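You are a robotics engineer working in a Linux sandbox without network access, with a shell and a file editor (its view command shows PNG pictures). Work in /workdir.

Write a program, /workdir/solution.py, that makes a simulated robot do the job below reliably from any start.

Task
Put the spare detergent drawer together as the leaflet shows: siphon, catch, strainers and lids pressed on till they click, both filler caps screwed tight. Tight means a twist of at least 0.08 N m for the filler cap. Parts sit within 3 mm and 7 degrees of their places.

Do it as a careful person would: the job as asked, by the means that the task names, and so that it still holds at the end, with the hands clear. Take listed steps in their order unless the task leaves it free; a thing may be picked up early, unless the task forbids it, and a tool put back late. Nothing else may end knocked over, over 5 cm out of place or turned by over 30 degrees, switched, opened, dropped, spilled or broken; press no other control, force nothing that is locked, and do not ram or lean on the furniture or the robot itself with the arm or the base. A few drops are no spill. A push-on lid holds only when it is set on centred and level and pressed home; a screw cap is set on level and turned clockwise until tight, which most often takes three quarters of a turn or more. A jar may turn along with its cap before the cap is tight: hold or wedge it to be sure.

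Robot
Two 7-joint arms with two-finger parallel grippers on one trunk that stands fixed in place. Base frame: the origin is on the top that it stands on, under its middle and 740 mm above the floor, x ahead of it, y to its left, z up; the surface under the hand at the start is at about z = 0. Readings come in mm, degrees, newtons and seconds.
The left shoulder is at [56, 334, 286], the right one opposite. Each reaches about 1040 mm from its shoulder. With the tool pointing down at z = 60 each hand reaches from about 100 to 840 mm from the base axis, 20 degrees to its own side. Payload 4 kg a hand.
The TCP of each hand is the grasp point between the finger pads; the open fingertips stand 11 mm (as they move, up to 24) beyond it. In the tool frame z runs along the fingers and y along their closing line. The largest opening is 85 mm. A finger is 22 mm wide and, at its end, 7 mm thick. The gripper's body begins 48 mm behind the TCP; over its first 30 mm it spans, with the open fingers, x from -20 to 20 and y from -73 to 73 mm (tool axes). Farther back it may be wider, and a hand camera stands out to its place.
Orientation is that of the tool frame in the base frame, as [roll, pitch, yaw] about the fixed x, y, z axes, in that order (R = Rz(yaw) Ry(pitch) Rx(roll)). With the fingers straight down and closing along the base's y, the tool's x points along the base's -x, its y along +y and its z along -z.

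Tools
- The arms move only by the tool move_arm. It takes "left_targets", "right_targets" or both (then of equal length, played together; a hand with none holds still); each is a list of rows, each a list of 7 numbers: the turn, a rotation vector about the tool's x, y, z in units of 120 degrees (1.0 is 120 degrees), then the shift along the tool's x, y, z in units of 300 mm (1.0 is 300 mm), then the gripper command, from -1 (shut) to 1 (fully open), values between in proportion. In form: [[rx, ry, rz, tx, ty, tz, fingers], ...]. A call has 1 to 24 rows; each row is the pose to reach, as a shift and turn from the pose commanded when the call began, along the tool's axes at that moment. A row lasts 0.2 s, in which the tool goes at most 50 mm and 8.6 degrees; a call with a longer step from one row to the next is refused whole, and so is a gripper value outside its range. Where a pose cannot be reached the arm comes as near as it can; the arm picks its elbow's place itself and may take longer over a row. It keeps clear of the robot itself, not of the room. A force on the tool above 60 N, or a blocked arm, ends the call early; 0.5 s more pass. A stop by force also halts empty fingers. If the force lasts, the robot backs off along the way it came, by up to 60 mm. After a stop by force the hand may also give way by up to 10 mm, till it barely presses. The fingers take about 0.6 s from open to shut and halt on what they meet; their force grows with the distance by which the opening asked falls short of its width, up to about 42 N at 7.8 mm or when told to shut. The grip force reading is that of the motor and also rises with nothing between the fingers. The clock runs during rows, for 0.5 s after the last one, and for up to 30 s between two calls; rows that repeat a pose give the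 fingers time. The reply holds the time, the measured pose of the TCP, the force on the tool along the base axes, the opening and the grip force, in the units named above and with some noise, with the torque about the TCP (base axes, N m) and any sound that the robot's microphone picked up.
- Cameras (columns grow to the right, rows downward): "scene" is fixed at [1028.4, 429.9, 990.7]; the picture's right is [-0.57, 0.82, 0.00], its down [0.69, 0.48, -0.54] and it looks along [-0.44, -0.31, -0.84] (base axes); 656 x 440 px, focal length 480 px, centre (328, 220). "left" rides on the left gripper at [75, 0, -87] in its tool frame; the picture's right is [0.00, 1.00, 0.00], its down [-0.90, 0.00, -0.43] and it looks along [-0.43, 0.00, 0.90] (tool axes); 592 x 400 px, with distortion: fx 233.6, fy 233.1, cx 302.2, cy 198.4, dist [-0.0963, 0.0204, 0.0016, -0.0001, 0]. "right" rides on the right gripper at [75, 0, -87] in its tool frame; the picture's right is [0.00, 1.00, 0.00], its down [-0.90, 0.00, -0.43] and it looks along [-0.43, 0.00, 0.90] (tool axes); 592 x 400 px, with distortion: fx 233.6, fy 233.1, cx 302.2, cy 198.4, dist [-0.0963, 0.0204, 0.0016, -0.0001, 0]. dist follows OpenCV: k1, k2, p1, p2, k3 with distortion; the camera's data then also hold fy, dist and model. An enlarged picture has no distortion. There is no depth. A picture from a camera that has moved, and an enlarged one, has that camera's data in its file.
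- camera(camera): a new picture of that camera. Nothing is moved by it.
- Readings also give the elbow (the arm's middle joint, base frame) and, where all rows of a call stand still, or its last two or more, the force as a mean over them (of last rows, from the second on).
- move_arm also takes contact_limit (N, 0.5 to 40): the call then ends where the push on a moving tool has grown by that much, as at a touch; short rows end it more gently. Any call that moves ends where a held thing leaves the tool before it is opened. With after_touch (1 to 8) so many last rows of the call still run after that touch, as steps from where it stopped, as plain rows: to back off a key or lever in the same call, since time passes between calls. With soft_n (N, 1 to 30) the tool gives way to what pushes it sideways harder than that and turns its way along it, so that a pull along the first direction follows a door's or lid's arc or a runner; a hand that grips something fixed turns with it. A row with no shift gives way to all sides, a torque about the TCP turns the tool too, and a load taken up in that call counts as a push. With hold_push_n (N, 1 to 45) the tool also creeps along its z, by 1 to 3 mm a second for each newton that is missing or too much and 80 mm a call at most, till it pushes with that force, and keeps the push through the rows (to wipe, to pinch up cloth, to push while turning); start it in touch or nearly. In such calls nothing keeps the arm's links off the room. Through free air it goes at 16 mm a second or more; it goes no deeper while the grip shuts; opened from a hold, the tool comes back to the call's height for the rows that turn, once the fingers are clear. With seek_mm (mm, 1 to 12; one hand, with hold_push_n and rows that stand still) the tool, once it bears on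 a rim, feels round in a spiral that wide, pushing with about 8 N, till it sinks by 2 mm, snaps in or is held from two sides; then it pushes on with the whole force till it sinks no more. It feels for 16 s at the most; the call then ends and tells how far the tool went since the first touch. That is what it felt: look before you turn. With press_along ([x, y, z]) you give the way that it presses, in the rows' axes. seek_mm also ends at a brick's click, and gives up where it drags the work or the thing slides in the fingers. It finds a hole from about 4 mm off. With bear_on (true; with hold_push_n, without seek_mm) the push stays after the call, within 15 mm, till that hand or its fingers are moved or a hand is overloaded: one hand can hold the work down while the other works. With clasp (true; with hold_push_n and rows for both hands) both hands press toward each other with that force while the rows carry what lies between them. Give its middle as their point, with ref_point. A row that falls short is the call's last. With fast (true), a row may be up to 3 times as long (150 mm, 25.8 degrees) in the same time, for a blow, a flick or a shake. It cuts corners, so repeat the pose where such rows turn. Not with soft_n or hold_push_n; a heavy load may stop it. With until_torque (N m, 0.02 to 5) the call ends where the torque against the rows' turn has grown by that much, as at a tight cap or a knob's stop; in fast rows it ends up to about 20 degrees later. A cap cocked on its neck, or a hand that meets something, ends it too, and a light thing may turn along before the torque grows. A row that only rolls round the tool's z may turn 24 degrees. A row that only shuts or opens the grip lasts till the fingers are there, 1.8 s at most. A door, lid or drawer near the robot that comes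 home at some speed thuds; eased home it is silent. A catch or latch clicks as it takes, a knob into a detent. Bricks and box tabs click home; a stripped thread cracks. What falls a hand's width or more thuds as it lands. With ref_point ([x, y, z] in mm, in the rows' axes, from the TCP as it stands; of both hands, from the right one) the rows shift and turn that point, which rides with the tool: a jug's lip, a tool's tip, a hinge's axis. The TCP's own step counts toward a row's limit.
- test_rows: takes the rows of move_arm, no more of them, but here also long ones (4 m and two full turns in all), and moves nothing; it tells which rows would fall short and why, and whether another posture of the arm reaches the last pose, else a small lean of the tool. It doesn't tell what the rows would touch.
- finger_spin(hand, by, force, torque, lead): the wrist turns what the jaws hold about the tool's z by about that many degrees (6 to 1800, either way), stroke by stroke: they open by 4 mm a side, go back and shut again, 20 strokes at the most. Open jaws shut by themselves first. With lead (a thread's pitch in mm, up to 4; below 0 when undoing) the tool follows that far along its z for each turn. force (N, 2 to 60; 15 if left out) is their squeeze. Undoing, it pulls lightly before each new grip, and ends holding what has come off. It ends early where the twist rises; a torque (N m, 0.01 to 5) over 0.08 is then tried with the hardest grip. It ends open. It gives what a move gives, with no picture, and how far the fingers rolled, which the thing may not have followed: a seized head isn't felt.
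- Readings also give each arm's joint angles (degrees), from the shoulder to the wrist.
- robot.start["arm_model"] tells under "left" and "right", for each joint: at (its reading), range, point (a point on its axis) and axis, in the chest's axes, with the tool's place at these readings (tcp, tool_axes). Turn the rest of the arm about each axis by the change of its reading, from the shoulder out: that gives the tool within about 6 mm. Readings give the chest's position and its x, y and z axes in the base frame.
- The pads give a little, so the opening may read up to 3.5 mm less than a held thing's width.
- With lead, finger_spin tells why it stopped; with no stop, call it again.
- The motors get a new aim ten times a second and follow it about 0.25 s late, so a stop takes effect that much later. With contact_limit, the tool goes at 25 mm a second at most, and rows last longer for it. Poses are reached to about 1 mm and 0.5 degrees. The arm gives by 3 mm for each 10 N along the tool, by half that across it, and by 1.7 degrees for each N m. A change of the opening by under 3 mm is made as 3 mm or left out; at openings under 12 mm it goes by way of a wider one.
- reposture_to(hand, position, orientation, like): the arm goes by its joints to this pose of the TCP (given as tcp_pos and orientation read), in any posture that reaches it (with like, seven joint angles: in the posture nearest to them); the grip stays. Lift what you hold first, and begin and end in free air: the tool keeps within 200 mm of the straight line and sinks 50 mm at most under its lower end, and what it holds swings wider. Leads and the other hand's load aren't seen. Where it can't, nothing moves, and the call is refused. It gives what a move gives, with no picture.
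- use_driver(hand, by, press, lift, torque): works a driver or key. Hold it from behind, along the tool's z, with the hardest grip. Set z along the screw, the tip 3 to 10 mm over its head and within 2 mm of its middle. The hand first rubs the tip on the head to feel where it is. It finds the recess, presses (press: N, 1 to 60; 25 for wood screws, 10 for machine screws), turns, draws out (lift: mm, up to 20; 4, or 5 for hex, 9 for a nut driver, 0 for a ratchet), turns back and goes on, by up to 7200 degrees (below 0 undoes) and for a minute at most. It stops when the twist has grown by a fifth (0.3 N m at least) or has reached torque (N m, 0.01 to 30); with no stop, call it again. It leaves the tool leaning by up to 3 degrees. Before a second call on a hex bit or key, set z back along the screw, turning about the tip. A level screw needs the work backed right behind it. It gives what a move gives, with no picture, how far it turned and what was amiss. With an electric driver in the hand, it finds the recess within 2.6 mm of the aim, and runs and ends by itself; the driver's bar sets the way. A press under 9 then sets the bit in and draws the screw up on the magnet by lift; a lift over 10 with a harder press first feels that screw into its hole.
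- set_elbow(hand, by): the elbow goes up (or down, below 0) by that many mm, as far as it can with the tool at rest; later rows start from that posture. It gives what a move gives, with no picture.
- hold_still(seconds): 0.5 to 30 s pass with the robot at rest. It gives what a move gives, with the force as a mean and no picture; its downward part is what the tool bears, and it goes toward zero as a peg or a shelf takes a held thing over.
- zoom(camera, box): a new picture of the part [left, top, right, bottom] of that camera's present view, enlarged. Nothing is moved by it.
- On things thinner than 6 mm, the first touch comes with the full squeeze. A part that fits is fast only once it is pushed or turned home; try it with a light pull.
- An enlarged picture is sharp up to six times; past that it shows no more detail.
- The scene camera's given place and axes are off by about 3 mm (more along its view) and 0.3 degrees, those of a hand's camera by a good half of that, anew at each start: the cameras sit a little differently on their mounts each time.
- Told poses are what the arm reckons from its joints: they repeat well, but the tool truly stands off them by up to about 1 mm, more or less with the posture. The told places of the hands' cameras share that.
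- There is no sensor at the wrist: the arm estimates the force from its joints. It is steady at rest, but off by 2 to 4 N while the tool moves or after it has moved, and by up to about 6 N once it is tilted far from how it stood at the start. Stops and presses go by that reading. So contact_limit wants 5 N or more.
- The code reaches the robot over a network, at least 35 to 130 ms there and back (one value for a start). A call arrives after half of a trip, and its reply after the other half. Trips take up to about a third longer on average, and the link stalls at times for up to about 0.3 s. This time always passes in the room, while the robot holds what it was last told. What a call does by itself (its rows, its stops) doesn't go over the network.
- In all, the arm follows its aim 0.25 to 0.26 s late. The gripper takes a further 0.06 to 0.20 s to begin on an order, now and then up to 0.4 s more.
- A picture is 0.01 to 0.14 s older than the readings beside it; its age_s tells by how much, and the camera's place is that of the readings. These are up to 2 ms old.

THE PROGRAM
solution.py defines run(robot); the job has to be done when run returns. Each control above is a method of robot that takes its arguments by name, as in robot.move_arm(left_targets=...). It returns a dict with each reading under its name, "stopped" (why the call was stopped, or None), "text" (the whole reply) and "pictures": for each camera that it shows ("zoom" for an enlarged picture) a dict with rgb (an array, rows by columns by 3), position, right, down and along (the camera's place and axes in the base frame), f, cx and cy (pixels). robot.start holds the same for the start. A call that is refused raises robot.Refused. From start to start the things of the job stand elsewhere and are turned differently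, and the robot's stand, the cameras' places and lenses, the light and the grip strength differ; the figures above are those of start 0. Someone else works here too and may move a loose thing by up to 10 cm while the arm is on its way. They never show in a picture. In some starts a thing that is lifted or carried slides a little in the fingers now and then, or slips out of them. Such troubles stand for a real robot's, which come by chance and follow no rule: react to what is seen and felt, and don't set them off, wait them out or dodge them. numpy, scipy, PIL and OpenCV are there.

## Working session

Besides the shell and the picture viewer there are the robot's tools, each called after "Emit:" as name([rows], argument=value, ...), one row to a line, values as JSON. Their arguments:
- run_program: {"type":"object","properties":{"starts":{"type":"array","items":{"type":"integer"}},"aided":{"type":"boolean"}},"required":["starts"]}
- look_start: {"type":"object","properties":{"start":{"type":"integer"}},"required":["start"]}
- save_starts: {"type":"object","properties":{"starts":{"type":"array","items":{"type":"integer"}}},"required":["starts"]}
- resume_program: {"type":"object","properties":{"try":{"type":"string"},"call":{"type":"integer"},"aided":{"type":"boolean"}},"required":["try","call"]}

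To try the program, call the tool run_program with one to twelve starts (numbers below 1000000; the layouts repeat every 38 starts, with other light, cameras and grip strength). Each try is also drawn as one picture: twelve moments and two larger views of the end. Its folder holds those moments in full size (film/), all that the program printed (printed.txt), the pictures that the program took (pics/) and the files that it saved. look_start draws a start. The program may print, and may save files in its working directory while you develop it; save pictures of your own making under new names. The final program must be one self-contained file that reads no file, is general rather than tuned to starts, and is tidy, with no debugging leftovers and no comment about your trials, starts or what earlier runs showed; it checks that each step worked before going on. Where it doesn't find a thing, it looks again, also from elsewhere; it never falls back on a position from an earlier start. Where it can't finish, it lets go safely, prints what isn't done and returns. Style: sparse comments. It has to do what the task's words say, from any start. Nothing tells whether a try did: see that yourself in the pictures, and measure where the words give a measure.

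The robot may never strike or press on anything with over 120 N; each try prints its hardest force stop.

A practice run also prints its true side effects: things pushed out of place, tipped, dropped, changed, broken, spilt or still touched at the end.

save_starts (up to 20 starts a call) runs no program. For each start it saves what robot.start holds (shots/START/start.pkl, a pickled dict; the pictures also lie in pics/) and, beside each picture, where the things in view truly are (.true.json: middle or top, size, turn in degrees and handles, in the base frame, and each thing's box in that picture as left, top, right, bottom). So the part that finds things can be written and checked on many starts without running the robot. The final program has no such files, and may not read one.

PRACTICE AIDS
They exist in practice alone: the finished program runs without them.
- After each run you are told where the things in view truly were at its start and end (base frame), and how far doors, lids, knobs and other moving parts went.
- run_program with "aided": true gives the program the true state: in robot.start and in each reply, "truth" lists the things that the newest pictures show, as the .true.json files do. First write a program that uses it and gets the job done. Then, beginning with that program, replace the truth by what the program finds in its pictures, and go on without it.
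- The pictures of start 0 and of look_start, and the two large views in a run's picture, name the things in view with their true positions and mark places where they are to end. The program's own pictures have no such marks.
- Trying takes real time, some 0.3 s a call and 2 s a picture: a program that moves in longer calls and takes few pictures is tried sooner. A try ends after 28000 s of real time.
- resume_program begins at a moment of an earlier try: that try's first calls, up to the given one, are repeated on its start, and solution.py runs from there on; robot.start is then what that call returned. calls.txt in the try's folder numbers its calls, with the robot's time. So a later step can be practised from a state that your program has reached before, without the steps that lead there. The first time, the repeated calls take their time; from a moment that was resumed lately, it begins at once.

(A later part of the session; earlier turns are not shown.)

```bash
cd /workdir && ./lg 027_start60 | head -90; ls runs/027_start60 | head -30
```

```text
 0.0 #0 survey
 2.6 fit1 calibrate s=0.65 n=170 d=[-1.9 -0.4 -0.3] r=[0 0 0]
 2.6 scan left block:0.71 powder flap:0.59 release cat:0.78 detergent t:0.76 softener ta:0.69 strainer of:0.42 strainer of:0.32 detergent l:0.67 softener li:0.44 filler c
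 2.6 fit2 calibrate s=0.89 n=168 d=[-0.5 0.4 -0.5] r=[0 0 0.1]
 2.6 scan right siphon cap:0.85 filler cap :0.44 strainer of:+0.52 d=[-3 5.1 0 ] a=0
 2.6 #65 search
 2.6 #65 take powder flap cost 3 left
 33.6 scan left powder flap:+0.72 d=[-1.5 0.7 0 ] a=0
 36.5 fit3 low s=0.64 w=0.64 d=[0.1 0.2 0.1]
 41.7 fit4 load powder flap s=0.66 n=174 d=[0.6 0.8 0 ] r=[0.4 0.1 -0.3]
 41.7 fit5 load powder flap s=0.77 n=187 d=[-0.2 0 3.5] r=[0.5 0.4 -0.4]
 41.7 #78 insert powder flap
 48.4 fit6 load powder flap s=0.61 n=173 d=[-0.1 0.8 0 ] r=[0.7 0.2 -0.3]
 48.4 fit7 load powder flap s=0.71 n=193 d=[-0.2 -0.2 3.3] r=[0.5 0.3 -0.2]
 48.4 fit8 drawer s=0.42 n=1357 d=[0.9 1.6 0.8] r=[0 0 0.1]
 48.4 fit9 drawer s=0.42 n=1357 d=[1 1.6 0.8] r=[0 0 0.1]
 51.4 fit10 load powder flap s=0.60 n=156 d=[-0.2 0.9 0 ] r=[0.5 0.1 -0.1]
 51.4 fit11 load powder flap s=0.73 n=181 d=[-0.1 0.1 3.3] r=[-0.2 0.4 -0.2]
 51.4 fit12 drawer s=0.38 n=1247 d=[0.2 -0.2 0.7] r=[0 0 0]
 51.4 fit13 drawer s=0.38 n=1245 d=[0 -0.2 0.8] r=[0 -0.1 0 ]
 54.9 #90 cont=6 off [ 0.3 0 43.4] F [-0.6 -0.2 2.1] M [0.18, 0.12, 0.4] o 11.9
 57.5 #92 cont=6 off [-1.6 0.6 42.1] F [-1.5 -0.4 1.5] M [-0.03, -0.15, 0.29] o 11.9
 60.2 #94 cont=6 off [ 0.2 0.1 41.9] F [-0.8 0.8 0.8] M [0.06, -0.04, 0.16] o 11.9
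 62.6 #96 cont=6 off [-0.9 0 42.3] F [ 0 -1.5 1.2] M [0.5, 0.14, 0.11] o 11.9
 65.0 #98 cont=6 off [ 1 0.5 41.7] F [-1 -1.9 2.6] M [0.41, 0.15, 0.21] o 11.9
 67.7 #100 cont=6 off [-0.1 -0.9 37.4] F [-0.2 0 -0.2] M [-0.07, 0.0, 0.29] o 11.9
 70.6 #101 cont=8 off [-0.4 -1.4 2.9] F [-1.2 -0.2 1.9] M [0.0, 0.06, 0.23] o 11.9
 72.8 #102 hold=12 off [-0.1 -1.1 2.8] F [-2.4 2.5 12.5] M [-0.04, 0.22, 0.19] o 11.9
 74.5 #103 hold=1 off [ 0 -1 3.8] F [-1.6 -2.1 0.7] M [0.38, -0.03, 0.35] o 11.9
 74.5 TROUBLE the powder flap sticks on its way in
 74.5 #103 recover powder flap
 77.1 #105 insert powder flap
 78.1 fit14 load powder flap s=0.70 n=193 d=[0 -0.4 0 ] r=[0.7 -0.1 0 ]
 78.1 fit15 load powder flap s=0.71 n=193 d=[0 -0.5 0 ] r=[0.8 -0.1 0 ]
 78.1 fit16 drawer s=0.41 n=1373 d=[0.2 -0.6 0.9] r=[0.1 0 0.2]
 78.1 fit17 drawer s=0.40 n=1376 d=[0.3 -0.9 0.8] r=[0.1 0 0.3]
 81.0 fit18 load powder flap s=0.74 n=182 d=[0 0 0] r=[-0.3 0 0 ]
 81.0 fit19 load powder flap s=0.74 n=181 d=[0 -0.1 0.1] r=[-0.2 0 0 ]
 81.0 fit20 drawer s=0.38 n=1247 d=[0.6 -0.2 0.5] r=[0 0 0]
 81.0 fit21 drawer s=0.36 n=1251 d=[0 -0.2 0.7] r=[0 -0.1 -0.1]
 84.6 #116 cont=6 off [0 0.3 41.8] F [ 0.7 -2.2 -0.9] M [0.45, 0.22, 0.31] o 11.9
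 87.2 #118 cont=6 off [-0.4 0.6 42.2] F [ 1.5 -1.1 0.8] M [0.4, 0.43, 0.28] o 11.9
 89.6 #120 cont=6 off [ 0.3 -0.4 42.2] F [ 0.9 -2.6 1.5] M [0.45, 0.14, 0.2] o 11.9
 92.1 #122 cont=6 off [-0.8 0 42.2] F [0.2 0.8 1.5] M [-0.32, 0.19, 0.16] o 11.9
 94.5 #124 cont=6 off [ 0.8 0.7 42 ] F [-0.2 -0.1 2.8] M [-0.1, 0.3, 0.17] o 11.9
 97.1 #126 cont=6 off [ 0.8 -0.4 42.2] F [ 2 -1.5 0.7] M [0.27, 0.55, 0.26] o 11.9
 99.5 #128 cont=6 off [-1.9 0.4 43.9] F [0.2 1.4 0.7] M [-0.31, 0.26, 0.31] o 11.9
 101.9 #130 cont=6 off [-0.8 -0.8 42 ] F [-0.7 2 2 ] M [-0.17, 0.16, 0.33] o 11.9
 104.5 #132 cont=6 off [ 1.2 0.2 42.1] F [0.5 0.6 2.2] M [-0.29, 0.22, 0.16] o 11.9
 106.7 #134 cont=6 off [-1.1 0.1 42 ] F [-1.4 0 0.5] M [-0.09, -0.03, 0.15] o 11.9
 109.3 #136 cont=6 off [ 0.9 -0.7 42.1] F [ 0.4 -1.5 1.5] M [0.24, 0.28, 0.25] o 11.9
 112.0 #138 cont=6 off [-1.1 -0.1 42 ] F [-0.4 -1.6 0.4] M [0.12, 0.17, 0.27] o 11.9
 112.0 TROUBLE the powder flap does not go into its place
 112.0 #138 recover powder flap
 114.6 #140 set_down powder flap cost 16 left
 126.7 #144 cont=6 off [ 137.3 -205.9 -0.8] F [-0.8 -1.1 -0.7] M [-0.07, 0.2, 0.39] o 11.9
 128.7 #146 take powder flap cost 3 left
 131.5 scan left powder flap:+0.68 d=[ 0.2 -1.5 0 ] a=0
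 134.3 fit22 low s=0.60 w=0.60 d=[0.1 0.5 0.1]
 139.5 fit23 load powder flap s=0.62 n=183 d=[0.4 0.9 0 ] r=[0.6 -0.3 0.1]
 139.5 fit24 load powder flap s=0.76 n=165 d=[-0.3 0.1 3.7] r=[0.1 0 0.6]
 139.5 #158 insert powder flap
 143.0 fit25 load powder flap s=0.72 n=176 d=[0 -0.3 0 ] r=[0.7 0 -0.1]
 143.0 fit26 load powder flap s=0.72 n=176 d=[0 -0.2 -0.3] r=[0.8 0 -0.1]
 143.0 fit27 drawer s=0.42 n=1366 d=[-0.8 0.2 0.9] r=[0.1 0 0.1]
 143.0 fit28 drawer s=0.41 n=1369 d=[-0.8 -0.2 0.9] r=[0.1 0 0.2]
 146.0 fit29 load powder flap s=0.74 n=177 d=[-0.1 0 0 ] r=[-0.1 0 -0.1]
 146.0 fit30 load powder flap s=0.73 n=177 d=[0 0 0] r=[0 0 -0.1]
 146.0 fit31 drawer s=0.34 n=1241 d=[-0.4 0 0.5] r=[0 0 0]
 146.0 fit32 drawer s=0.34 n=1241 d=[-0.5 -0.1 0.6] r=[0 0 0]
 146.0 fit33 drawer s=0.28 n=1344 d=[-19.5 -15.3 0 ] r=[0 0 -1.6]
 146.0 fit34 drawer s=0.36 n=1372 d=[16.1 -8.8 0 ] r=[0 0 0]
 146.0 fit35 drawer s=0.46 n=1645 d=[33.5 -8.9 0 ] r=[0 0 0]
 146.0 fit36 drawer s=0.46 n=1650 d=[-0.4 -8.8 0 ] r=[0 0 0]
 146.0 fit37 drawer s=0.46 n=1658 d=[-34.1 -8.9 0 ] r=[0 0 0]
 146.0 fit38 drawer s=0.34 n=1658 d=[5 -9.2 0 ] r=[0 0 -4.1]
 146.0 fit39 drawer s=0.34 n=1752 d=[-13.1 -9.5 0 ] r=[0 0 -3]
 146.0 fit40 drawer s=0.28 n=1747 d=[22.8 12.3 0 ] r=[0 0 -0.4]
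 146.0 fit41 drawer s=0.32 n=1652 d=[16.1 12.7 0 ] r=[0 0 0.1]
 146.0 fit42 drawer s=0.40 n=1663 d=[28.2 6.1 0 ] r=[0 0 -5.8]
 146.0 fit43 drawer s=0.51 n=1659 d=[-1 13.2 0 ] r=[0 0 0]
 146.0 fit44 drawer s=0.47 n=1662 d=[-35.6 13.2 0 ] r=[0 0 0.1]
 146.0 fit45 drawer s=0.34 n=1707 d=[10.9 13.7 0 ] r=[0 0 1.1]
 146.0 fit46 drawer s=0.35 n=1696 d=[-12.2 13.3 0 ] r=[0 0 -2.7]
 146.0 fit47 drawer s=0.29 n=2010 d=[-17.2 35.1 0 ] r=[0 0 -2.6]
 146.0 fit48 drawer s=0.51 n=1838 d=[56.3 33.5 0 ] r=[0 0 0]
 146.0 fit49 drawer s=0.76 n=1846 d=[32.8 33.3 0 ] r=[0 0 0]
 146.0 fit50 drawer s=0.76 n=1842 d=[-1.3 33.4 0 ] r=[0 0 0]
 146.0 fit51 drawer s=0.75 n=1837 d=[-35.4 33.4 0 ] r=[0 0 0]
 146.0 fit52 drawer s=0.35 n=1702 d=[21.3 -20.7 0 ] r=[0 0 -3.3]
calls.txt
film
film.png
fit001.jpg
fit002.jpg
fit003.jpg
fit004.jpg
fit005.jpg
fit006.jpg
fit007.jpg
fit008.jpg
fit009.jpg
fit010.jpg
fit011.jpg
fit012.jpg
fit013.jpg
fit014.jpg
fit015.jpg
fit016.jpg
fit017.jpg
fit018.jpg
fit019.jpg
fit020.jpg
fit021.jpg
fit022.jpg
fit023.jpg
fit024.jpg
fit025.jpg
fit026.jpg
fit027.jpg
```

```bash
cd /workdir && cat mont.py; python3 mont.py v/m.png 1 runs/027_start60/fit008.jpg runs/027_start60/fit012.jpg runs/027_start60/fit004.jpg 2>&1 | tail -2; ./lg 027_start60 | sed -n 115,175p
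```

```text
import sys, cv2, numpy as np
def mont(files, cols, out, scale=1.0, labels=None):
    ims=[cv2.imread(f) if isinstance(f,str) else f for f in files]
    ims=[cv2.resize(i,None,fx=scale,fy=scale,interpolation=cv2.INTER_AREA if scale<1 else cv2.INTER_CUBIC) for i in ims]
    h=max(i.shape[0] for i in ims); w=max(i.shape[1] for i in ims)
    rows=(len(ims)+cols-1)//cols
    M=np.zeros((rows*h,cols*w,3),np.uint8)
    for k,i in enumerate(ims):
        r,c=divmod(k,cols); M[r*h:r*h+i.shape[0],c*w:c*w+i.shape[1]]=i
        if labels: cv2.putText(M,str(labels[k]),(c*w+4,r*h+16),0,0.5,(0,255,255),1)
    cv2.imwrite(out,M)
if __name__=='__main__':
    out=sys.argv[1]; cols=int(sys.argv[2]); sc=float(sys.argv[3]); fs=sys.argv[4:]
    mont(fs,cols,out,sc,[f.split('/')[-1] for f in fs])
                                               ~~~~~^^^^^^^^^^^^^
ValueError: could not convert string to float: 'runs/027_start60/fit008.jpg'
 146.0 fit77 drawer s=0.49 n=1226 d=[30.5 2.5 0 ] r=[0 0 1.4]
 146.0 fit78 drawer s=0.47 n=1276 d=[3.6 -3.7 0 ] r=[0 0 -6.2]
 146.0 fit79 drawer s=0.47 n=1275 d=[-30.5 -3.5 0 ] r=[0 0 -6.1]
 146.0 fit80 drawer s=0.32 n=1297 d=[27.1 13.8 0 ] r=[0 0 3.9]
 146.0 fit81 drawer s=0.31 n=1264 d=[9.7 14.4 0 ] r=[0 0 5.3]
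 146.0 TROUBLE the drawer is not where it was
 146.0 #171 recover powder flap
 159.5 #173 insert powder flap
 160.5 fit82 load powder flap s=0.72 n=176 d=[-0.1 -0.4 0 ] r=[0.7 0 -0.2]
 160.5 fit83 load powder flap s=0.72 n=176 d=[-0.1 -0.2 -0.3] r=[0.8 0 -0.2]
 160.5 fit84 drawer s=0.40 n=1355 d=[-1 1.3 0.7] r=[0 0 0]
 160.5 fit85 drawer s=0.42 n=1352 d=[2.2 1.4 0.8] r=[0 0 0]
 163.6 fit86 load powder flap s=0.74 n=177 d=[-0.1 0 0 ] r=[0 0 -0.1]
 163.6 fit87 load powder flap s=0.74 n=177 d=[-0.1 0 0 ] r=[0 0 -0.2]
 163.6 fit88 drawer s=0.46 n=1227 d=[2.2 -0.3 2 ] r=[0.1 -0.1 -0.1]
 163.6 fit89 drawer s=0.42 n=1229 d=[2.8 -0.1 1.3] r=[0.1 -0.1 -0.1]
 167.4 #184 cont=6 off [ 0 -0.3 37.2] F [1.6 0.2 0.9] M [-0.03, 0.21, 0.3] o 11.9
 170.4 #185 cont=8 off [0.3 0 1.9] F [-0.4 0.1 1.7] M [-0.14, -0.1, 0.27] o 11.9
 173.2 fit90 drawer s=0.41 n=1451 d=[-2 0.1 0.8] r=[0.1 0 0.1]
 173.2 fit91 drawer s=0.42 n=1427 d=[1.2 -0.1 1 ] r=[0.1 0 0 ]
 173.2 fit92 insert powder flap s=0.77 n=177 d=[1.7 -0.7 0.8] r=[-0.5 -0.1 0.1]
 173.2 #190 take release catch cost 11 left
 187.0 scan left release cat:+0.93 d=[3.2 1 0.1] a=0
 190.4 fit93 low s=0.84 w=0.84 d=[ 0.1 -0.2 0.3]
 195.4 fit94 load release catch s=0.76 n=99 d=[-0.6 0 0.1] r=[0 -0.8 -0.3]
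 195.4 fit95 load release catch s=0.80 n=98 d=[-0.4 -0.1 1.1] r=[0.7 -0.4 -1 ]
 195.4 #204 insert release catch
 207.7 fit96 load release catch s=0.70 n=99 d=[-0.1 0.1 -0.6] r=[0.2 -0.5 -0.1]
 207.7 fit97 load release catch s=0.74 n=99 d=[-0.9 0.1 -0.4] r=[0.1 -0.4 -0.6]
 207.7 fit98 drawer s=0.65 n=871 d=[-0.8 -2.4 1.8] r=[-0.1 -0.2 0 ]
 210.4 fit99 load release catch s=0.69 n=99 d=[-0.1 0.1 -0.6] r=[0.2 -0.6 -0.1]
 210.4 fit100 load release catch s=0.71 n=101 d=[1 0 -1.8] r=[0.4 7 0 ]
 210.4 fit101 drawer s=0.65 n=941 d=[-0.2 0.2 2.4] r=[-0.1 -0.2 0.1]
 214.1 #216 cont=6 off [ 0.6 -0.1 16 ] F [-0.9 2.1 -2 ] M [-0.14, -0.22, -0.05] o 26.1
 216.7 #218 cont=6 off [-0.3 0.4 16 ] F [-1.9 1.6 1.7] M [-0.12, -0.08, -0.15] o 26.1
 219.3 #220 cont=6 off [ 0.1 -0.2 16.1] F [-3.4 0.8 0.3] M [-0.2, -0.31, 0.01] o 26.1
 222.1 #222 cont=6 off [ 0.3 -1.3 16.2] F [-2.5 1 0.1] M [-0.06, -0.11, 0.05] o 26.1
 224.7 #224 cont=6 off [-0.9 2 11.5] F [ 0 2.8 -0.3] M [-0.25, 0.11, -0.23] o 26.1
 226.1 #225 cont=8 off [-0.5 1.1 1.3] F [-2.3 1.5 3.3] M [0.07, -0.43, 0.16] o 26.1
 226.1 #225 press left
 228.4 #226 hold=15 off [-0.4 1.5 1.1] F [-7.2 3.3 15.4] M [0.04, -0.6, 0.27] o 26.1
 230.6 #227 hold=25 off [-0.3 1.8 0.9] F [-9 3.8 25.9] M [0.07, -0.78, 0.24] o 26.1
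 232.8 #228 move_arm {'heard': 'snap'}
 232.8 #228 hold=35 off [-0.5 1.9 0 ] F [-10.2 6 35.8] M [0.11, -0.75, 0.2] o 26.1
 234.5 #229 hold=1 off [-0.6 1.7 0.1] F [-3.9 1.7 3.1] M [-0.16, -0.52, 0.16] o 26.1
 236.8 fit102 drawer s=0.60 n=782 d=[-0.4 -0.5 1.8] r=[-0.1 -0.3 -0.3]
 236.8 fit103 insert release catch s=0.97 n=70 d=[-0.5 -0.1 0.9] r=[-0.3 0.2 0.6]
 236.8 #234 take siphon cap cost 14 left
 236.8 #234 make_way right
 248.5 scan left siphon cap:+0.74 d=[-4.2 -1.2 0 ] a=180
 248.5 #243 take siphon cap cost 13 left
 253.9 scan left siphon cap:+0.73 d=[ 1.3 -0.4 0.1] a=0
 257.0 fit104 low s=0.48 w=0.47 d=[-0.8 0.3 0 ]
 262.4 fit105 load siphon cap s=0.39 n=195 d=[0.9 -0.6 0 ] r=[0.4 0.8 -0.1]
 262.4 fit106 load siphon cap s=0.65 n=197 d=[1.5 -0.6 3.7] r=[-1.2 -2.5 0.5]
 262.4 #255 hand_over siphon cap
 270.7 fit107 load siphon cap s=0.62 n=197 d=[0 0 0] r=[0.1 -0.1 -0.3]
 270.7 fit108 load siphon cap s=0.64 n=196 d=[0.4 -2 1 ] r=[0.2 1.1 2.2]
 279.0 fit109 hand_over siphon cap s=0.40 n=187 d=[0.9 1.9 -0.9] r=[-0.4 0.2 1 ]
 280.4 fit110 hand_over siphon cap s=0.58 n=193 d=[2.9 -1.1 0.2] r=[0.6 1.2 1.6]
 286.1 fit111 load siphon cap s=0.57 n=199 d=[0.4 0.2 -0.1] r=[0.2 0.2 0.1]
```

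```bash
cd /workdir && python3 mont.py v/m.png 1 1 runs/027_start60/fit008.jpg runs/027_start60/fit012.jpg runs/027_start60/fit001.jpg
```

```text
(no output)
```

View /workdir/v/m.png

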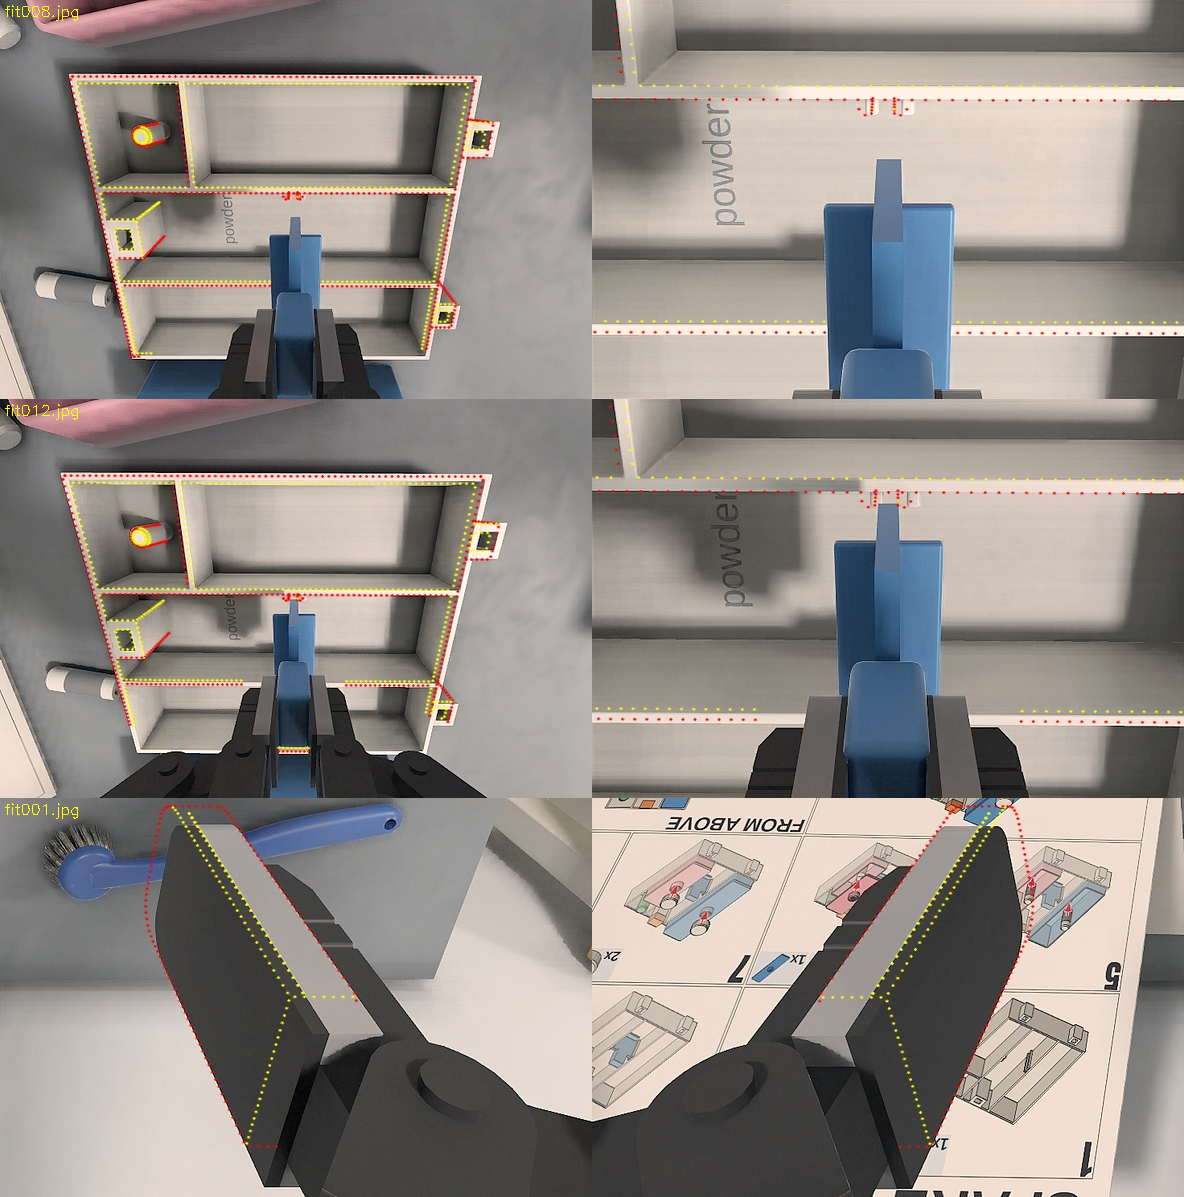

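```bash
cd /workdir && ls runs/027_start60/pics | head -12; head -12 runs/027_start60/calls.txt | cut -c1-200; cat runs/027_start60/pics/$(ls runs/027_start60/pics | grep json | sed -n 6p); echo; cat dev/off.py dev/setup.py | head -60; grep -h calibrate runs/02[5-7]*/log.txt
```

```text
000_left.json
000_left.png
000_right.json
000_right.png
000_scene.json
000_scene.png
002_zoom.json
002_zoom.png
004_zoom.json
004_zoom.png
005_zoom.json
005_zoom.png
1 1.2 s move_arm
2 1.3 s zoom
3 2.6 s move_arm
4 2.9 s zoom
5 3.0 s zoom
6 3.1 s zoom
7 3.4 s zoom
8 3.6 s zoom
9 3.7 s zoom
10 11.9 s zoom
11 12.9 s zoom
12 13.1 s zoom
{"position": [293.1, 272.0, 506.8], "right": [-0.0023, 1.0, -0.0007], "down": [0.9022, 0.0023, 0.4315], "along": [0.4315, 0.0003, -0.9022], "f": 840.4, "cx": -140.9, "cy": -105.4, "age_s": 0.046}
# offline restore of a saved state: job=state('runs/013_start22/state0070.pkl')
exec(open('/workdir/dev/lib.py').read())
import base64
os.makedirs('/tmp/w',exist_ok=True); os.chdir('/tmp/w'); exec(open('/workdir/dev/spy.py').read()); os.chdir('/workdir')
def dump(job): pass
def log(*a): print(*a)
class FakeRobot:
    class Refused(Exception): pass
def state(path): return restore(FakeRobot(),base64.b64encode(open(path,'rb').read()))
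exec(open('dev/lib.py').read())
class R: pass
def setup(i):
    r=R(); r.start=pickle.load(open(f'shots/{i}/start.pkl','rb'))
    H=[Hand(r,'left'),Hand(r,'right')]; H[0].other,H[1].other=H[1],H[0]
    leaflet,tray,_,parts=the_things(); from_truth(truth_of(i),leaflet,tray,parts)
    room=Room(H,leaflet,[tray]+parts)
    room.widen(np.array([p.middle for p in parts if p.known]),130); room.widen(apply(leaflet.T,leaflet.shape.corners),1)
    room.table+=[p.middle[:2] for p in parts if p.known]
    for b in truth_of(i):
        if b['name'] in('catch block','dish brush'): room.clutter.append(Shape([block(*b['size'])]).boxes.at(pose(turn(Z,b['yaw']),b['centre'])))
    return H,room,leaflet,tray,parts
   2.7   fit1 calibrate s=0.90 n=176 d=[0.9 -2.8 -1.8] r=[-0.1 -0.  0. ]
   2.7   fit2 calibrate s=0.92 n=166 d=[1.7 0.8 0.3] r=[0.1 0. -0.1]
   3.2   fit1 calibrate s=0.85 n=171 d=[0.2 -0.3 -2.4] r=[-0. -0. -0.]
   3.2   fit2 calibrate s=0.89 n=166 d=[-1.9 0.2 1.6] r=[0. 0. 0.]
   3.0   fit1 calibrate s=0.84 n=163 d=[-1.4 -1.5 3. ] r=[-0. 0. 0.]
   3.0   fit2 calibrate s=0.86 n=166 d=[-1. -2.  0.8] r=[-0.1 0.  0. ]
   3.8   fit1 calibrate s=0.83 n=170 d=[-0.7 1.8 -0.9] r=[0. -0. -0.]
   3.8   fit2 calibrate s=0.88 n=162 d=[-0.8 1.7 2.1] r=[0. -0. -0.]
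   3.0   fit1 calibrate s=0.91 n=167 d=[-1.1 -1.5 0.7] r=[0.1 0. -0.1]
   3.0   fit2 calibrate s=0.88 n=167 d=[-0.3 -1.7 0.1] r=[-0. -0.  0.1]
   3.2   fit1 calibrate s=0.84 n=170 d=[0.9 -1.3 -2.1] r=[-0. -0. 0.]
   3.2   fit2 calibrate s=0.89 n=167 d=[2.1 -0.6 -0.4] r=[0.1 0. -0.1]
   2.6   fit1 calibrate s=0.65 n=170 d=[-1.9 -0.4 -0.3] r=[-0. -0. 0.]
   2.6   fit2 calibrate s=0.89 n=168 d=[-0.5 0.4 -0.5] r=[-0.  0.  0.1]
   2.8   fit1 calibrate s=0.88 n=169 d=[2.3 1.4 -1.3] r=[-0.1 -0. -0. ]
   2.8   fit2 calibrate s=0.93 n=170 d=[0.5 -0.4 -1.6] r=[-0. -0. 0.]
```

```bash
cd /workdir && cat dev/lib.py && cat > t16.py <<'E'
exec(open('dev/lib.py').read())
import glob,json,time
def pic(f):
    d=json.load(open(f)); d['rgb']=cv2.imread(f[:-4]+'png')[:,:,::-1]; return d
pairs=[]
for r in sorted(glob.glob('runs/02[67]*')):
    fs=sorted(glob.glob(r+'/pics/*zoom.json'))[:60]
    P=[json.load(open(f)) for f in fs]
    for i in range(len(P)-1):
        if abs(P[i]['f']-P[i+1]['f'])<80 and P[i]['cx']<0 and P[i+1]['cx']>592 and abs(P[i]['cy']+105)<40 and abs(P[i]['cx']+140)<50: pairs.append((r,fs[i],fs[i+1]))
print(len(pairs))
pads=pad_shape(85); links=Shape([block(30,(44*s,63*s),(-50,-28)) for s in (1,-1)],step=20)
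rng=np.random.default_rng(0)
for r,a,b in pairs:
    views=[View(pic(a)),View(pic(b))]; T=views[0].told@inverse(CAMERA)
    for v in views: v.blockers=[(links,T)]
    def cal(T0,steps):
        return max((fit(pads,T0@pose(p=s),views,spread(1.5,0.1)) for s in steps),key=lambda f:f.score)
    t=time.time(); ref=cal(T,[(x,0,z) for x in(-3,0,3) for z in(-4,-2,0,2,4)]); t=time.time()-t
    out=[]
    for steps in([(0,0,0)],[(0,0,z) for z in(-3,0,3)]):
        bad=0
        for k in range(12):
            f=cal(ref.T@pose(p=rng.normal(size=3)*(1.8,1.8,2.4)),steps); bad+=np.linalg.norm((f.T-ref.T)[:3,3])>0.5
        out.append(bad)
    print(r,f'{ref.score:.2f}',(inverse(T)@ref.T)[:3,3].round(1),out,f'{t/15:.2f}s')
E
export OPENBLAS_NUM_THREADS=1; python3 t16.py
```

```text
import glob,json,pickle,sys,time,os
os.chdir('/workdir'); sys.path.insert(0,'/workdir')
SRC=''.join(open(f).read() for f in sorted(glob.glob('src/*.py')))
open('/tmp/all.py','w').write(SRC); exec(compile(SRC,'/tmp/all.py','exec'))
exec(open('dev/truth.py').read())
from ortho import load
from mont import mont
from lay import things as truth_of
np.set_printoptions(precision=2,suppress=True,linewidth=170)
def draw(view,items,sc=1,gam=.7,others=()):
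    im=(255*(np.clip(view.rgb,0,255)/255)**gam).astype(np.uint8)[:,:,::-1].copy()
    im=cv2.resize(im,None,fx=sc,fy=sc,interpolation=cv2.INTER_CUBIC)
    for shape,T in items:
        at,al,out,ln,rim=shape.edges_from(apply(inverse(T),view.eye)); at=apply(T,at)
        if not len(at): continue
        s=view.sees(at,others); px=(view.project(at[s])[0]+.5)*sc-.5
        for (u,v),r in zip(px,rim[s]): cv2.circle(im,(int(u*16),int(v*16)),12,(0,0,255) if r else (0,255,255),-1,cv2.LINE_AA,4)
    return im
16
runs/026_start38 0.91 [-0.9 -2.8  1.8] [np.int64(0), np.int64(0)] 0.11s
runs/026_start38 0.93 [-1.7  0.8 -0.3] [np.int64(1), np.int64(0)] 0.10s
runs/026_start40 0.85 [-0.2 -0.3  2.3] [np.int64(0), np.int64(0)] 0.10s
runs/026_start40 0.89 [ 1.8  0.2 -1.6] [np.int64(2), np.int64(0)] 0.10s
runs/026_start49 0.85 [ 1.3 -1.6 -3. ] [np.int64(1), np.int64(0)] 0.10s
runs/026_start49 0.86 [ 1.  -2.  -0.8] [np.int64(0), np.int64(0)] 0.10s
runs/026_start57 0.83 [0.8 1.8 0.9] [np.int64(0), np.int64(1)] 0.10s
runs/026_start57 0.88 [ 0.8  1.7 -2.1] [np.int64(2), np.int64(0)] 0.10s
runs/027_start45 0.91 [ 1.1 -1.5 -0.7] [np.int64(0), np.int64(0)] 0.10s
runs/027_start45 0.88 [ 0.2 -1.7 -0.1] [np.int64(1), np.int64(0)] 0.10s
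runs/027_start46 0.85 [-0.9 -1.3  2.1] [np.int64(1), np.int64(0)] 0.10s
runs/027_start46 0.90 [-2.1 -0.6  0.4] [np.int64(0), np.int64(0)] 0.10s
runs/027_start60 0.89 [ 1.9 -0.4 -4.2] [np.int64(0), np.int64(0)] 0.09s
runs/027_start60 0.88 [0.5 0.4 0.5] [np.int64(0), np.int64(2)] 0.10s
runs/027_start62 0.88 [-2.3  1.4  1.3] [np.int64(0), np.int64(2)] 0.11s
runs/027_start62 0.93 [-0.5 -0.4  1.6] [np.int64(2), np.int64(0)] 0.10s
```

```bash
cd /workdir && python3 - <<'E'
exec(open('dev/sub.py').read())
sub('src/h_sight.py','''        found = fit(pads, hand.T, views, spread(1.5, 0.1))
        hand.calibrated = found.score > 0.6
''','''        found = max((fit(pads, hand.T @ pose(p=(x, 0, z)), views, spread(1.5, 0.1))
                     for x in (-2, 2) for z in (-5, -2.5, 0, 2.5, 5)), key=lambda found: found.score)
        hand.calibrated = found.score > 0.7
''')
E
./lg 027_start46 | grep -v "fit.*\(drawer\|load\|low\|hand_over\)\|scan" | cut -c1-130
```

```text
 0.0 #0 survey
 3.2 fit1 calibrate s=0.84 n=170 d=[0.9 -1.3 -2.1] r=[0 0 0]
 3.2 fit2 calibrate s=0.89 n=167 d=[2.1 -0.6 -0.4] r=[0.1 0 -0.1]
 3.2 #52 search
 22.7 #57 take powder flap cost 8 left
 40.9 #70 insert powder flap
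 53.5 #82 cont=6 off [ 0 -0.2 40.2] F [ 1.9 1.1 -0.9] M [-0.24, 0.31, -0.12] o 12.1
 56.0 #84 cont=6 off [-0.5 0.1 37.1] F [ 1.8 2.4 -0.6] M [-0.32, 0.24, 0.02] o 12.1
 58.6 #85 cont=8 off [-0.2 0.1 1.1] F [2.2 2.1 3.4] M [-0.27, 0.4, -0.09] o 12.1
 61.2 fit13 insert powder flap s=0.81 n=133 d=[-0.2 -0.3 -0.6] r=[0.6 -0.2 -0.1]
 61.2 #90 take release catch cost 16 left
 73.0 #104 hand_over release catch
 73.0 #104 make_way right
 92.4 #118 insert release catch
 92.4 #118 make_way left
 107.3 #132 cont=6 off [-0.5 -0.1 12.2] F [0 0.3 3 ] M [-0.11, -0.05, 0.04] o 18.0
 108.7 #133 cont=8 off [-0.2 0.5 0.8] F [-0.6 0.3 6.9] M [-0.12, 0.04, 0.06] o 18.0
 108.7 #133 press right
 110.9 #134 hold=15 off [-0.4 0.5 0.5] F [-2 -1.9 14.2] M [-0.14, 0.06, 0.05] o 18.0
 113.1 #135 move_arm {'heard': 'snap'}
 113.1 #135 hold=25 off [-0.7 0.6 -0.6] F [-4.8 -4.1 24.6] M [-0.13, 0.23, 0.1] o 18.0
 114.7 #136 hold=1 off [-0.3 -0.5 -0.3] F [0.4 1.2 0.5] M [0.02, 0.0, -0.03] o 18.0
 116.9 fit29 insert release catch s=0.99 n=68 d=[-0.1 -0.3 -0.1] r=[0.1 0 -0.1]
 116.9 #141 take siphon cap cost 13 left
 116.9 #141 make_way right
 136.3 #159 hand_over siphon cap
 155.7 #173 insert siphon cap
 168.0 #185 cont=6 off [ 0 0.2 28.2] F [1.7 1 1.2] M [-0.14, 0.36, 0.02] o 22.0
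 170.4 #186 cont=8 off [-0.4 0.3 1.3] F [1.5 1.7 3.8] M [-0.25, 0.26, 0.17] o 22.0
 170.4 #186 press right
 172.6 #187 hold=15 off [-0.8 0.8 1.1] F [-0.5 0 15.3] M [-0.19, 0.47, 0.19] o 22.0
 174.8 #188 move_arm {'heard': 'snap'}
 174.8 #188 hold=25 off [-0.7 0.5 0 ] F [-4.4 -1.7 23.9] M [-0.57, 0.36, 0.06] o 22.0
 176.4 #189 hold=1 off [-0.1 0.2 0.2] F [ 0.6 1.6 -0.7] M [-0.36, -0.02, 0.08] o 22.0
 178.5 fit46 insert siphon cap s=0.65 n=188 d=[-0.5 0.2 0.7] r=[0 0.1 0.1]
 178.5 #194 take detergent tank cost 4 right
 178.5 #194 make_way left
 194.0 #209 insert detergent tank
 202.1 #220 cont=6 off [ 0.3 -0.5 37 ] F [ 0.7 -0.4 1.1] M [-0.01, 0.01, -0.02] o 50.0
 204.7 #221 cont=8 off [ 0.6 0.3 -0.1] F [ 0.3 -0.7 3.6] M [0.18, 0.26, 0.05] o 50.0
 207.3 fit57 insert detergent tank s=0.89 n=479 d=[0.1 0 0.4] r=[0 -0.1 0.2]
 207.3 #226 take softener tank cost 4 right
 222.3 #238 insert softener tank
 233.6 #249 cont=6 off [-0.1 -0.2 36.9] F [0.8 1.1 1.5] M [-0.21, -0.03, -0.02] o 50.0
 236.4 #250 cont=8 off [0.1 0.1 0.1] F [1.9 1 1.7] M [-0.1, 0.13, 0.02] o 50.0
 239.2 fit68 insert softener tank s=0.80 n=386 d=[-0.9 -0.1 2.1] r=[0.7 1 -0.1]
 239.2 #255 take strainer of the detergent tank cost 14 left
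 252.8 #269 hand_over strainer of the detergent tank
 252.8 #269 make_way right
 274.4 #283 insert strainer of the detergent tank
 274.4 #283 make_way left
 293.8 #297 cont=6 off [ 0.2 -0.4 8.4] F [ 0.7 -0.2 0.8] M [0.12, -0.02, 0.16] o 18.0
 295.1 #298 cont=8 off [-0.2 -0.1 2.3] F [-0.6 1.9 4 ] M [-0.35, -0.02, 0.0] o 18.0
 295.1 #298 press right
 297.3 #299 hold=15 off [-0.8 0.1 2 ] F [-2.5 0.8 14.7] M [-0.44, 0.05, 0.0] o 18.0
 299.5 #300 move_arm {'heard': 'snap'}
 299.5 #300 hold=25 off [-1.3 0.4 1 ] F [-4.7 -2.6 24.5] M [-0.54, 0.17, 0.03] o 18.0
 301.1 #301 hold=1 off [-0.2 0 1.7] F [0.6 1.9 0.9] M [-0.2, 0.1, -0.06] o 18.0
 303.4 fit91 insert strainer s=0.61 n=181 d=[0.4 0.6 1.2] r=[0.2 -0.2 0.1]
 303.4 #306 take strainer of the softener tank cost 14 left
 303.4 #306 make_way right
 324.1 #325 hand_over strainer of the softener tank
 342.9 #337 insert strainer of the softener tank
 342.9 #337 make_way left
 358.4 #349 cont=6 off [-0.2 -0.1 8.3] F [-1.7 1.9 2.5] M [-0.28, -0.26, 0.16] o 18.0
 359.6 #350 cont=8 off [-0.3 0.3 1.9] F [-1.7 -1.1 8.7] M [-0.05, -0.08, 0.13] o 18.0
 359.6 #350 press right
 361.8 #351 hold=15 off [-0.7 0.7 1.7] F [-1.8 -1.7 15.6] M [0.1, 0.05, 0.06] o 18.0
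 364.0 #352 move_arm {'heard': 'snap'}
 364.0 #352 hold=25 off [-1.3 0.5 0.8] F [-3 -3.2 25.3] M [-0.16, -0.15, 0.02] o 18.0
 365.6 #353 hold=1 off [-0.6 -0.1 2 ] F [-1 0.5 1.3] M [-0.14, -0.31, -0.14] o 18.0
 367.9 fit112 insert strainer s=0.62 n=174 d=[0.3 0.8 1.4] r=[0.3 -0.2 0.1]
 367.9 #358 take detergent lid cost 7 right
 367.9 #358 make_way left
 386.4 #375 insert detergent lid
 397.0 #386 cont=6 off [0 -0.1 2.7] F [1.6 0.2 2.5] M [0.03, 0.08, 0.05] o 23.9
 397.8 #387 cont=8 off [-0.3 0 2.5] F [ 0.4 -1.2 7.8] M [0.04, 0.05, 0.05] o 23.9
 397.8 #387 press right
 400.0 #388 hold=15 off [-0.9 0.5 2.5] F [ 1 -1.7 12.3] M [0.02, 0.2, -0.02] o 23.9
 402.2 #389 move_arm {'heard': 'snap'}
 402.2 #389 hold=25 off [-0.7 0.5 1.3] F [-2.7 -4.4 24.7] M [-0.03, 0.32, -0.15] o 23.9
 403.8 #390 hold=1 off [ 0.3 -0.6 3.3] F [-0.8 2.4 0.9] M [-0.21, -0.15, -0.28] o 23.9
 405.8 fit126 insert detergent lid s=0.60 n=836 d=[-0.1 -0.4 1.9] r=[0.1 0 0 ]
 405.8 #395 take softener lid cost 8 left
 405.8 #395 make_way right
 427.2 #410 insert softener lid
 437.6 #421 cont=6 off [0.1 0.3 3.1] F [0.2 0.1 2.5] M [0.09, 0.09, -0.05] o 23.9
 438.6 #422 cont=8 off [0.1 0.5 2.9] F [-0.7 1.4 8.9] M [0.14, 0.12, -0.06] o 23.9
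 438.6 #422 press left
 440.7 #423 hold=15 off [0.3 0.8 2.8] F [-1.6 2.7 14.7] M [0.19, 0.15, -0.08] o 23.9
 442.9 #424 move_arm {'heard': 'snap'}
 442.9 #424 hold=25 off [0.2 1 1.5] F [-1.6 5.6 24.1] M [0.19, 0.29, -0.03] o 23.9
 444.5 #425 hold=1 off [-0.1 0.2 1.9] F [ 1.4 -0.1 -0.2] M [-0.02, 0.11, -0.02] o 23.9
 446.5 fit140 insert softener lid s=0.58 n=672 d=[-0.7 -0.6 1.3] r=[0.3 0 0.1]
 446.5 #430 take filler cap of the detergent lid cost 6 right
 446.5 #430 make_way left
 464.5 #444 insert filler cap of the detergent lid
 473.3 #455 cont=6 off [-0.3 -0.3 8.9] F [1 0.9 6.3] M [-0.43, 0.34, 0.12] o 34.4
 475.3 #457 cont=6 off [1.2 0.2 6.7] F [0.2 0.5 3.2] M [-0.34, 0.11, 0.12] o 34.4
 476.6 #458 cont=8 off [1.2 0.2 4.2] F [-0.6 1.7 1.8] M [-0.39, -0.2, 0.01] o 34.4
 476.6 #458 screw right filler cap of the detergent lid
 486.9 #460 finger_spin {'fingers rolled': 180.0, 'strokes': 2}
 506.0 #463 finger_spin {'fingers rolled': 180.0, 'strokes': 2}
 533.0 #466 finger_spin the twist at the wrist rose to the torque asked for {'fingers rolled': 141.0, 'strokes': 3}
 533.0 #468 is_tight right
 536.4 #470 hold=15 off [389.3 49.7 96.4] F [-1.8 -2.7 15.5] M [-0.25, 0.28, 0.08] o 34.0
 537.6 #471 hold=15 off [389.6 50.2 96.4] F [-0.1 -4.1 14 ] M [0.06, 0.35, -0.08] o 34.0
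 538.8 #472 hold=15 off [389.7 50.3 96.4] F [-1.9 -2.2 16.1] M [-0.33, 0.11, 0.06] o 34.0
 540.0 #473 hold=15 off [389.8 50.3 96.4] F [-0.4 -0.5 15.1] M [-0.54, 0.26, 0.09] o 34.0
 541.2 #474 hold=15 off [389.8 50.3 96.3] F [-1 -1.8 15.3] M [-0.29, 0.28, 0.09] o 34.0
 542.4 #475 hold=15 off [389.9 50.3 96.3] F [-2.2 -3.3 15.8] M [0.0, -0.02, 0.02] o 34.0
 543.6 #476 hold=15 off [390 50.3 96.3] F [-1.2 -0.9 14.2] M [-0.33, 0.17, -0.01] o 34.0
 545.0 #477 hold=1 off [389 49.5 96.5] F [0.5 0.2 1.5] M [0.18, 0.1, -0.12] o 34.0
 557.7 #479 finger_spin the twist at the wrist rose to the torque asked for {'fingers rolled': 2.0, 'strokes': 2}
 557.7 #481 is_tight right
 561.8 #483 hold=15 off [389.2 49.9 96.6] F [-3.3 -2.8 15 ] M [-0.26, -0.09, -0.07] o 34.0
 563.0 #484 hold=15 off [389.8 50.5 96.6] F [-0.9 -1.9 16.2] M [-0.15, 0.15, 0.06] o 34.0
 564.2 #485 hold=15 off [389.8 50.5 96.7] F [-0.8 -0.7 14.8] M [-0.42, 0.1, 0.28] o 34.0
 565.6 #486 hold=1 off [389.3 49.5 97 ] F [0.2 1.1 2.5] M [-0.09, -0.03, -0.32] o 34.0
 567.6 fit163 insert filler cap of s=0.52 n=253 d=[-0.8 0.1 -1.2] r=[-0.2 -0.1 0 ]
 567.6 #491 take filler cap of the softener lid cost 6 right
 580.0 #504 insert filler cap of the softener lid
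 584.3 TROUBLE the filler cap of the softener lid does not sit in the fingers as it should
 584.3 #506 recover filler cap of the softener lid
 586.8 #508 insert filler cap of the softener lid
 587.7 TROUBLE the filler cap of the softener lid does not sit in the fingers as it should
 587.7 #510 recover filler cap of the softener lid
 589.4 #511 set_down filler cap of the softener lid cost 18 right
 596.6 #514 cont=6 off [ -72.1 -245.3 -69.8] F [-0.2 1.6 2.6] M [-0.21, -0.03, -0.04] o 34.0
 599.0 #516 take filler cap of the softener lid cost 6 right
 609.4 #530 insert filler cap of the softener lid
 618.8 #541 cont=6 off [-0.1 -0.2 6.1] F [-1.9 -0.2 2.9] M [-0.09, -0.2, 0.12] o 34.0
 620.0 #542 cont=8 off [-0.5 0 5.3] F [-1.6 0.8 3.9] M [-0.19, -0.09, 0.08] o 34.0
 620.0 #542 screw right filler cap of the softener lid
 640.4 #544 finger_spin {'fingers rolled': 180.0, 'strokes': 3}
 660.5 #547 finger_spin {'fingers rolled': 180.0, 'strokes': 3}
 688.2 #550 finger_spin the twist at the wrist rose to the torque asked for {'fingers rolled': 153.0, 'strokes': 4}
 688.2 #552 is_tight right
 691.7 #554 hold=15 off [325.9 -48 97.9] F [-1.5 -1.1 17.1] M [-0.37, 0.02, -0.15] o 33.1
 692.8 #555 hold=15 off [326 -47.8 97.9] F [-0.4 -0.6 15.5] M [-0.31, 0.19, 0.23] o 33.1
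 694.3 #556 hold=1 off [325.9 -48.3 98.8] F [1.7 0.2 1.6] M [-0.09, -0.01, -0.18] o 33.1
 696.4 fit196 insert filler cap of s=0.45 n=253 d=[-0.9 0.3 -1.5] r=[-0.1 0.1 0.1]
 696.4 #561 take drawer front cost 3 right
 713.4 #577 insert drawer front
 730.3 #589 cont=6 off [-0.4 -0.3 17 ] F [-1.1 1.2 1.1] M [-0.21, -0.1, 0.05] o 12.1
 731.9 #590 cont=8 off [-0.6 0 0 ] F [-2.7 0 1.3] M [0.0, -0.43, -0.07] o 12.1
 735.0 ALL DONE
 735.0 cpu 72.621616891
```

```bash
cd /workdir && ls runs/027_start46 | grep -v "fit\|state"; cat runs/027_start46/printed.txt | head -30
```

```text
calls.txt
film
film.png
log.txt
pics
printed.txt
solution.py
```

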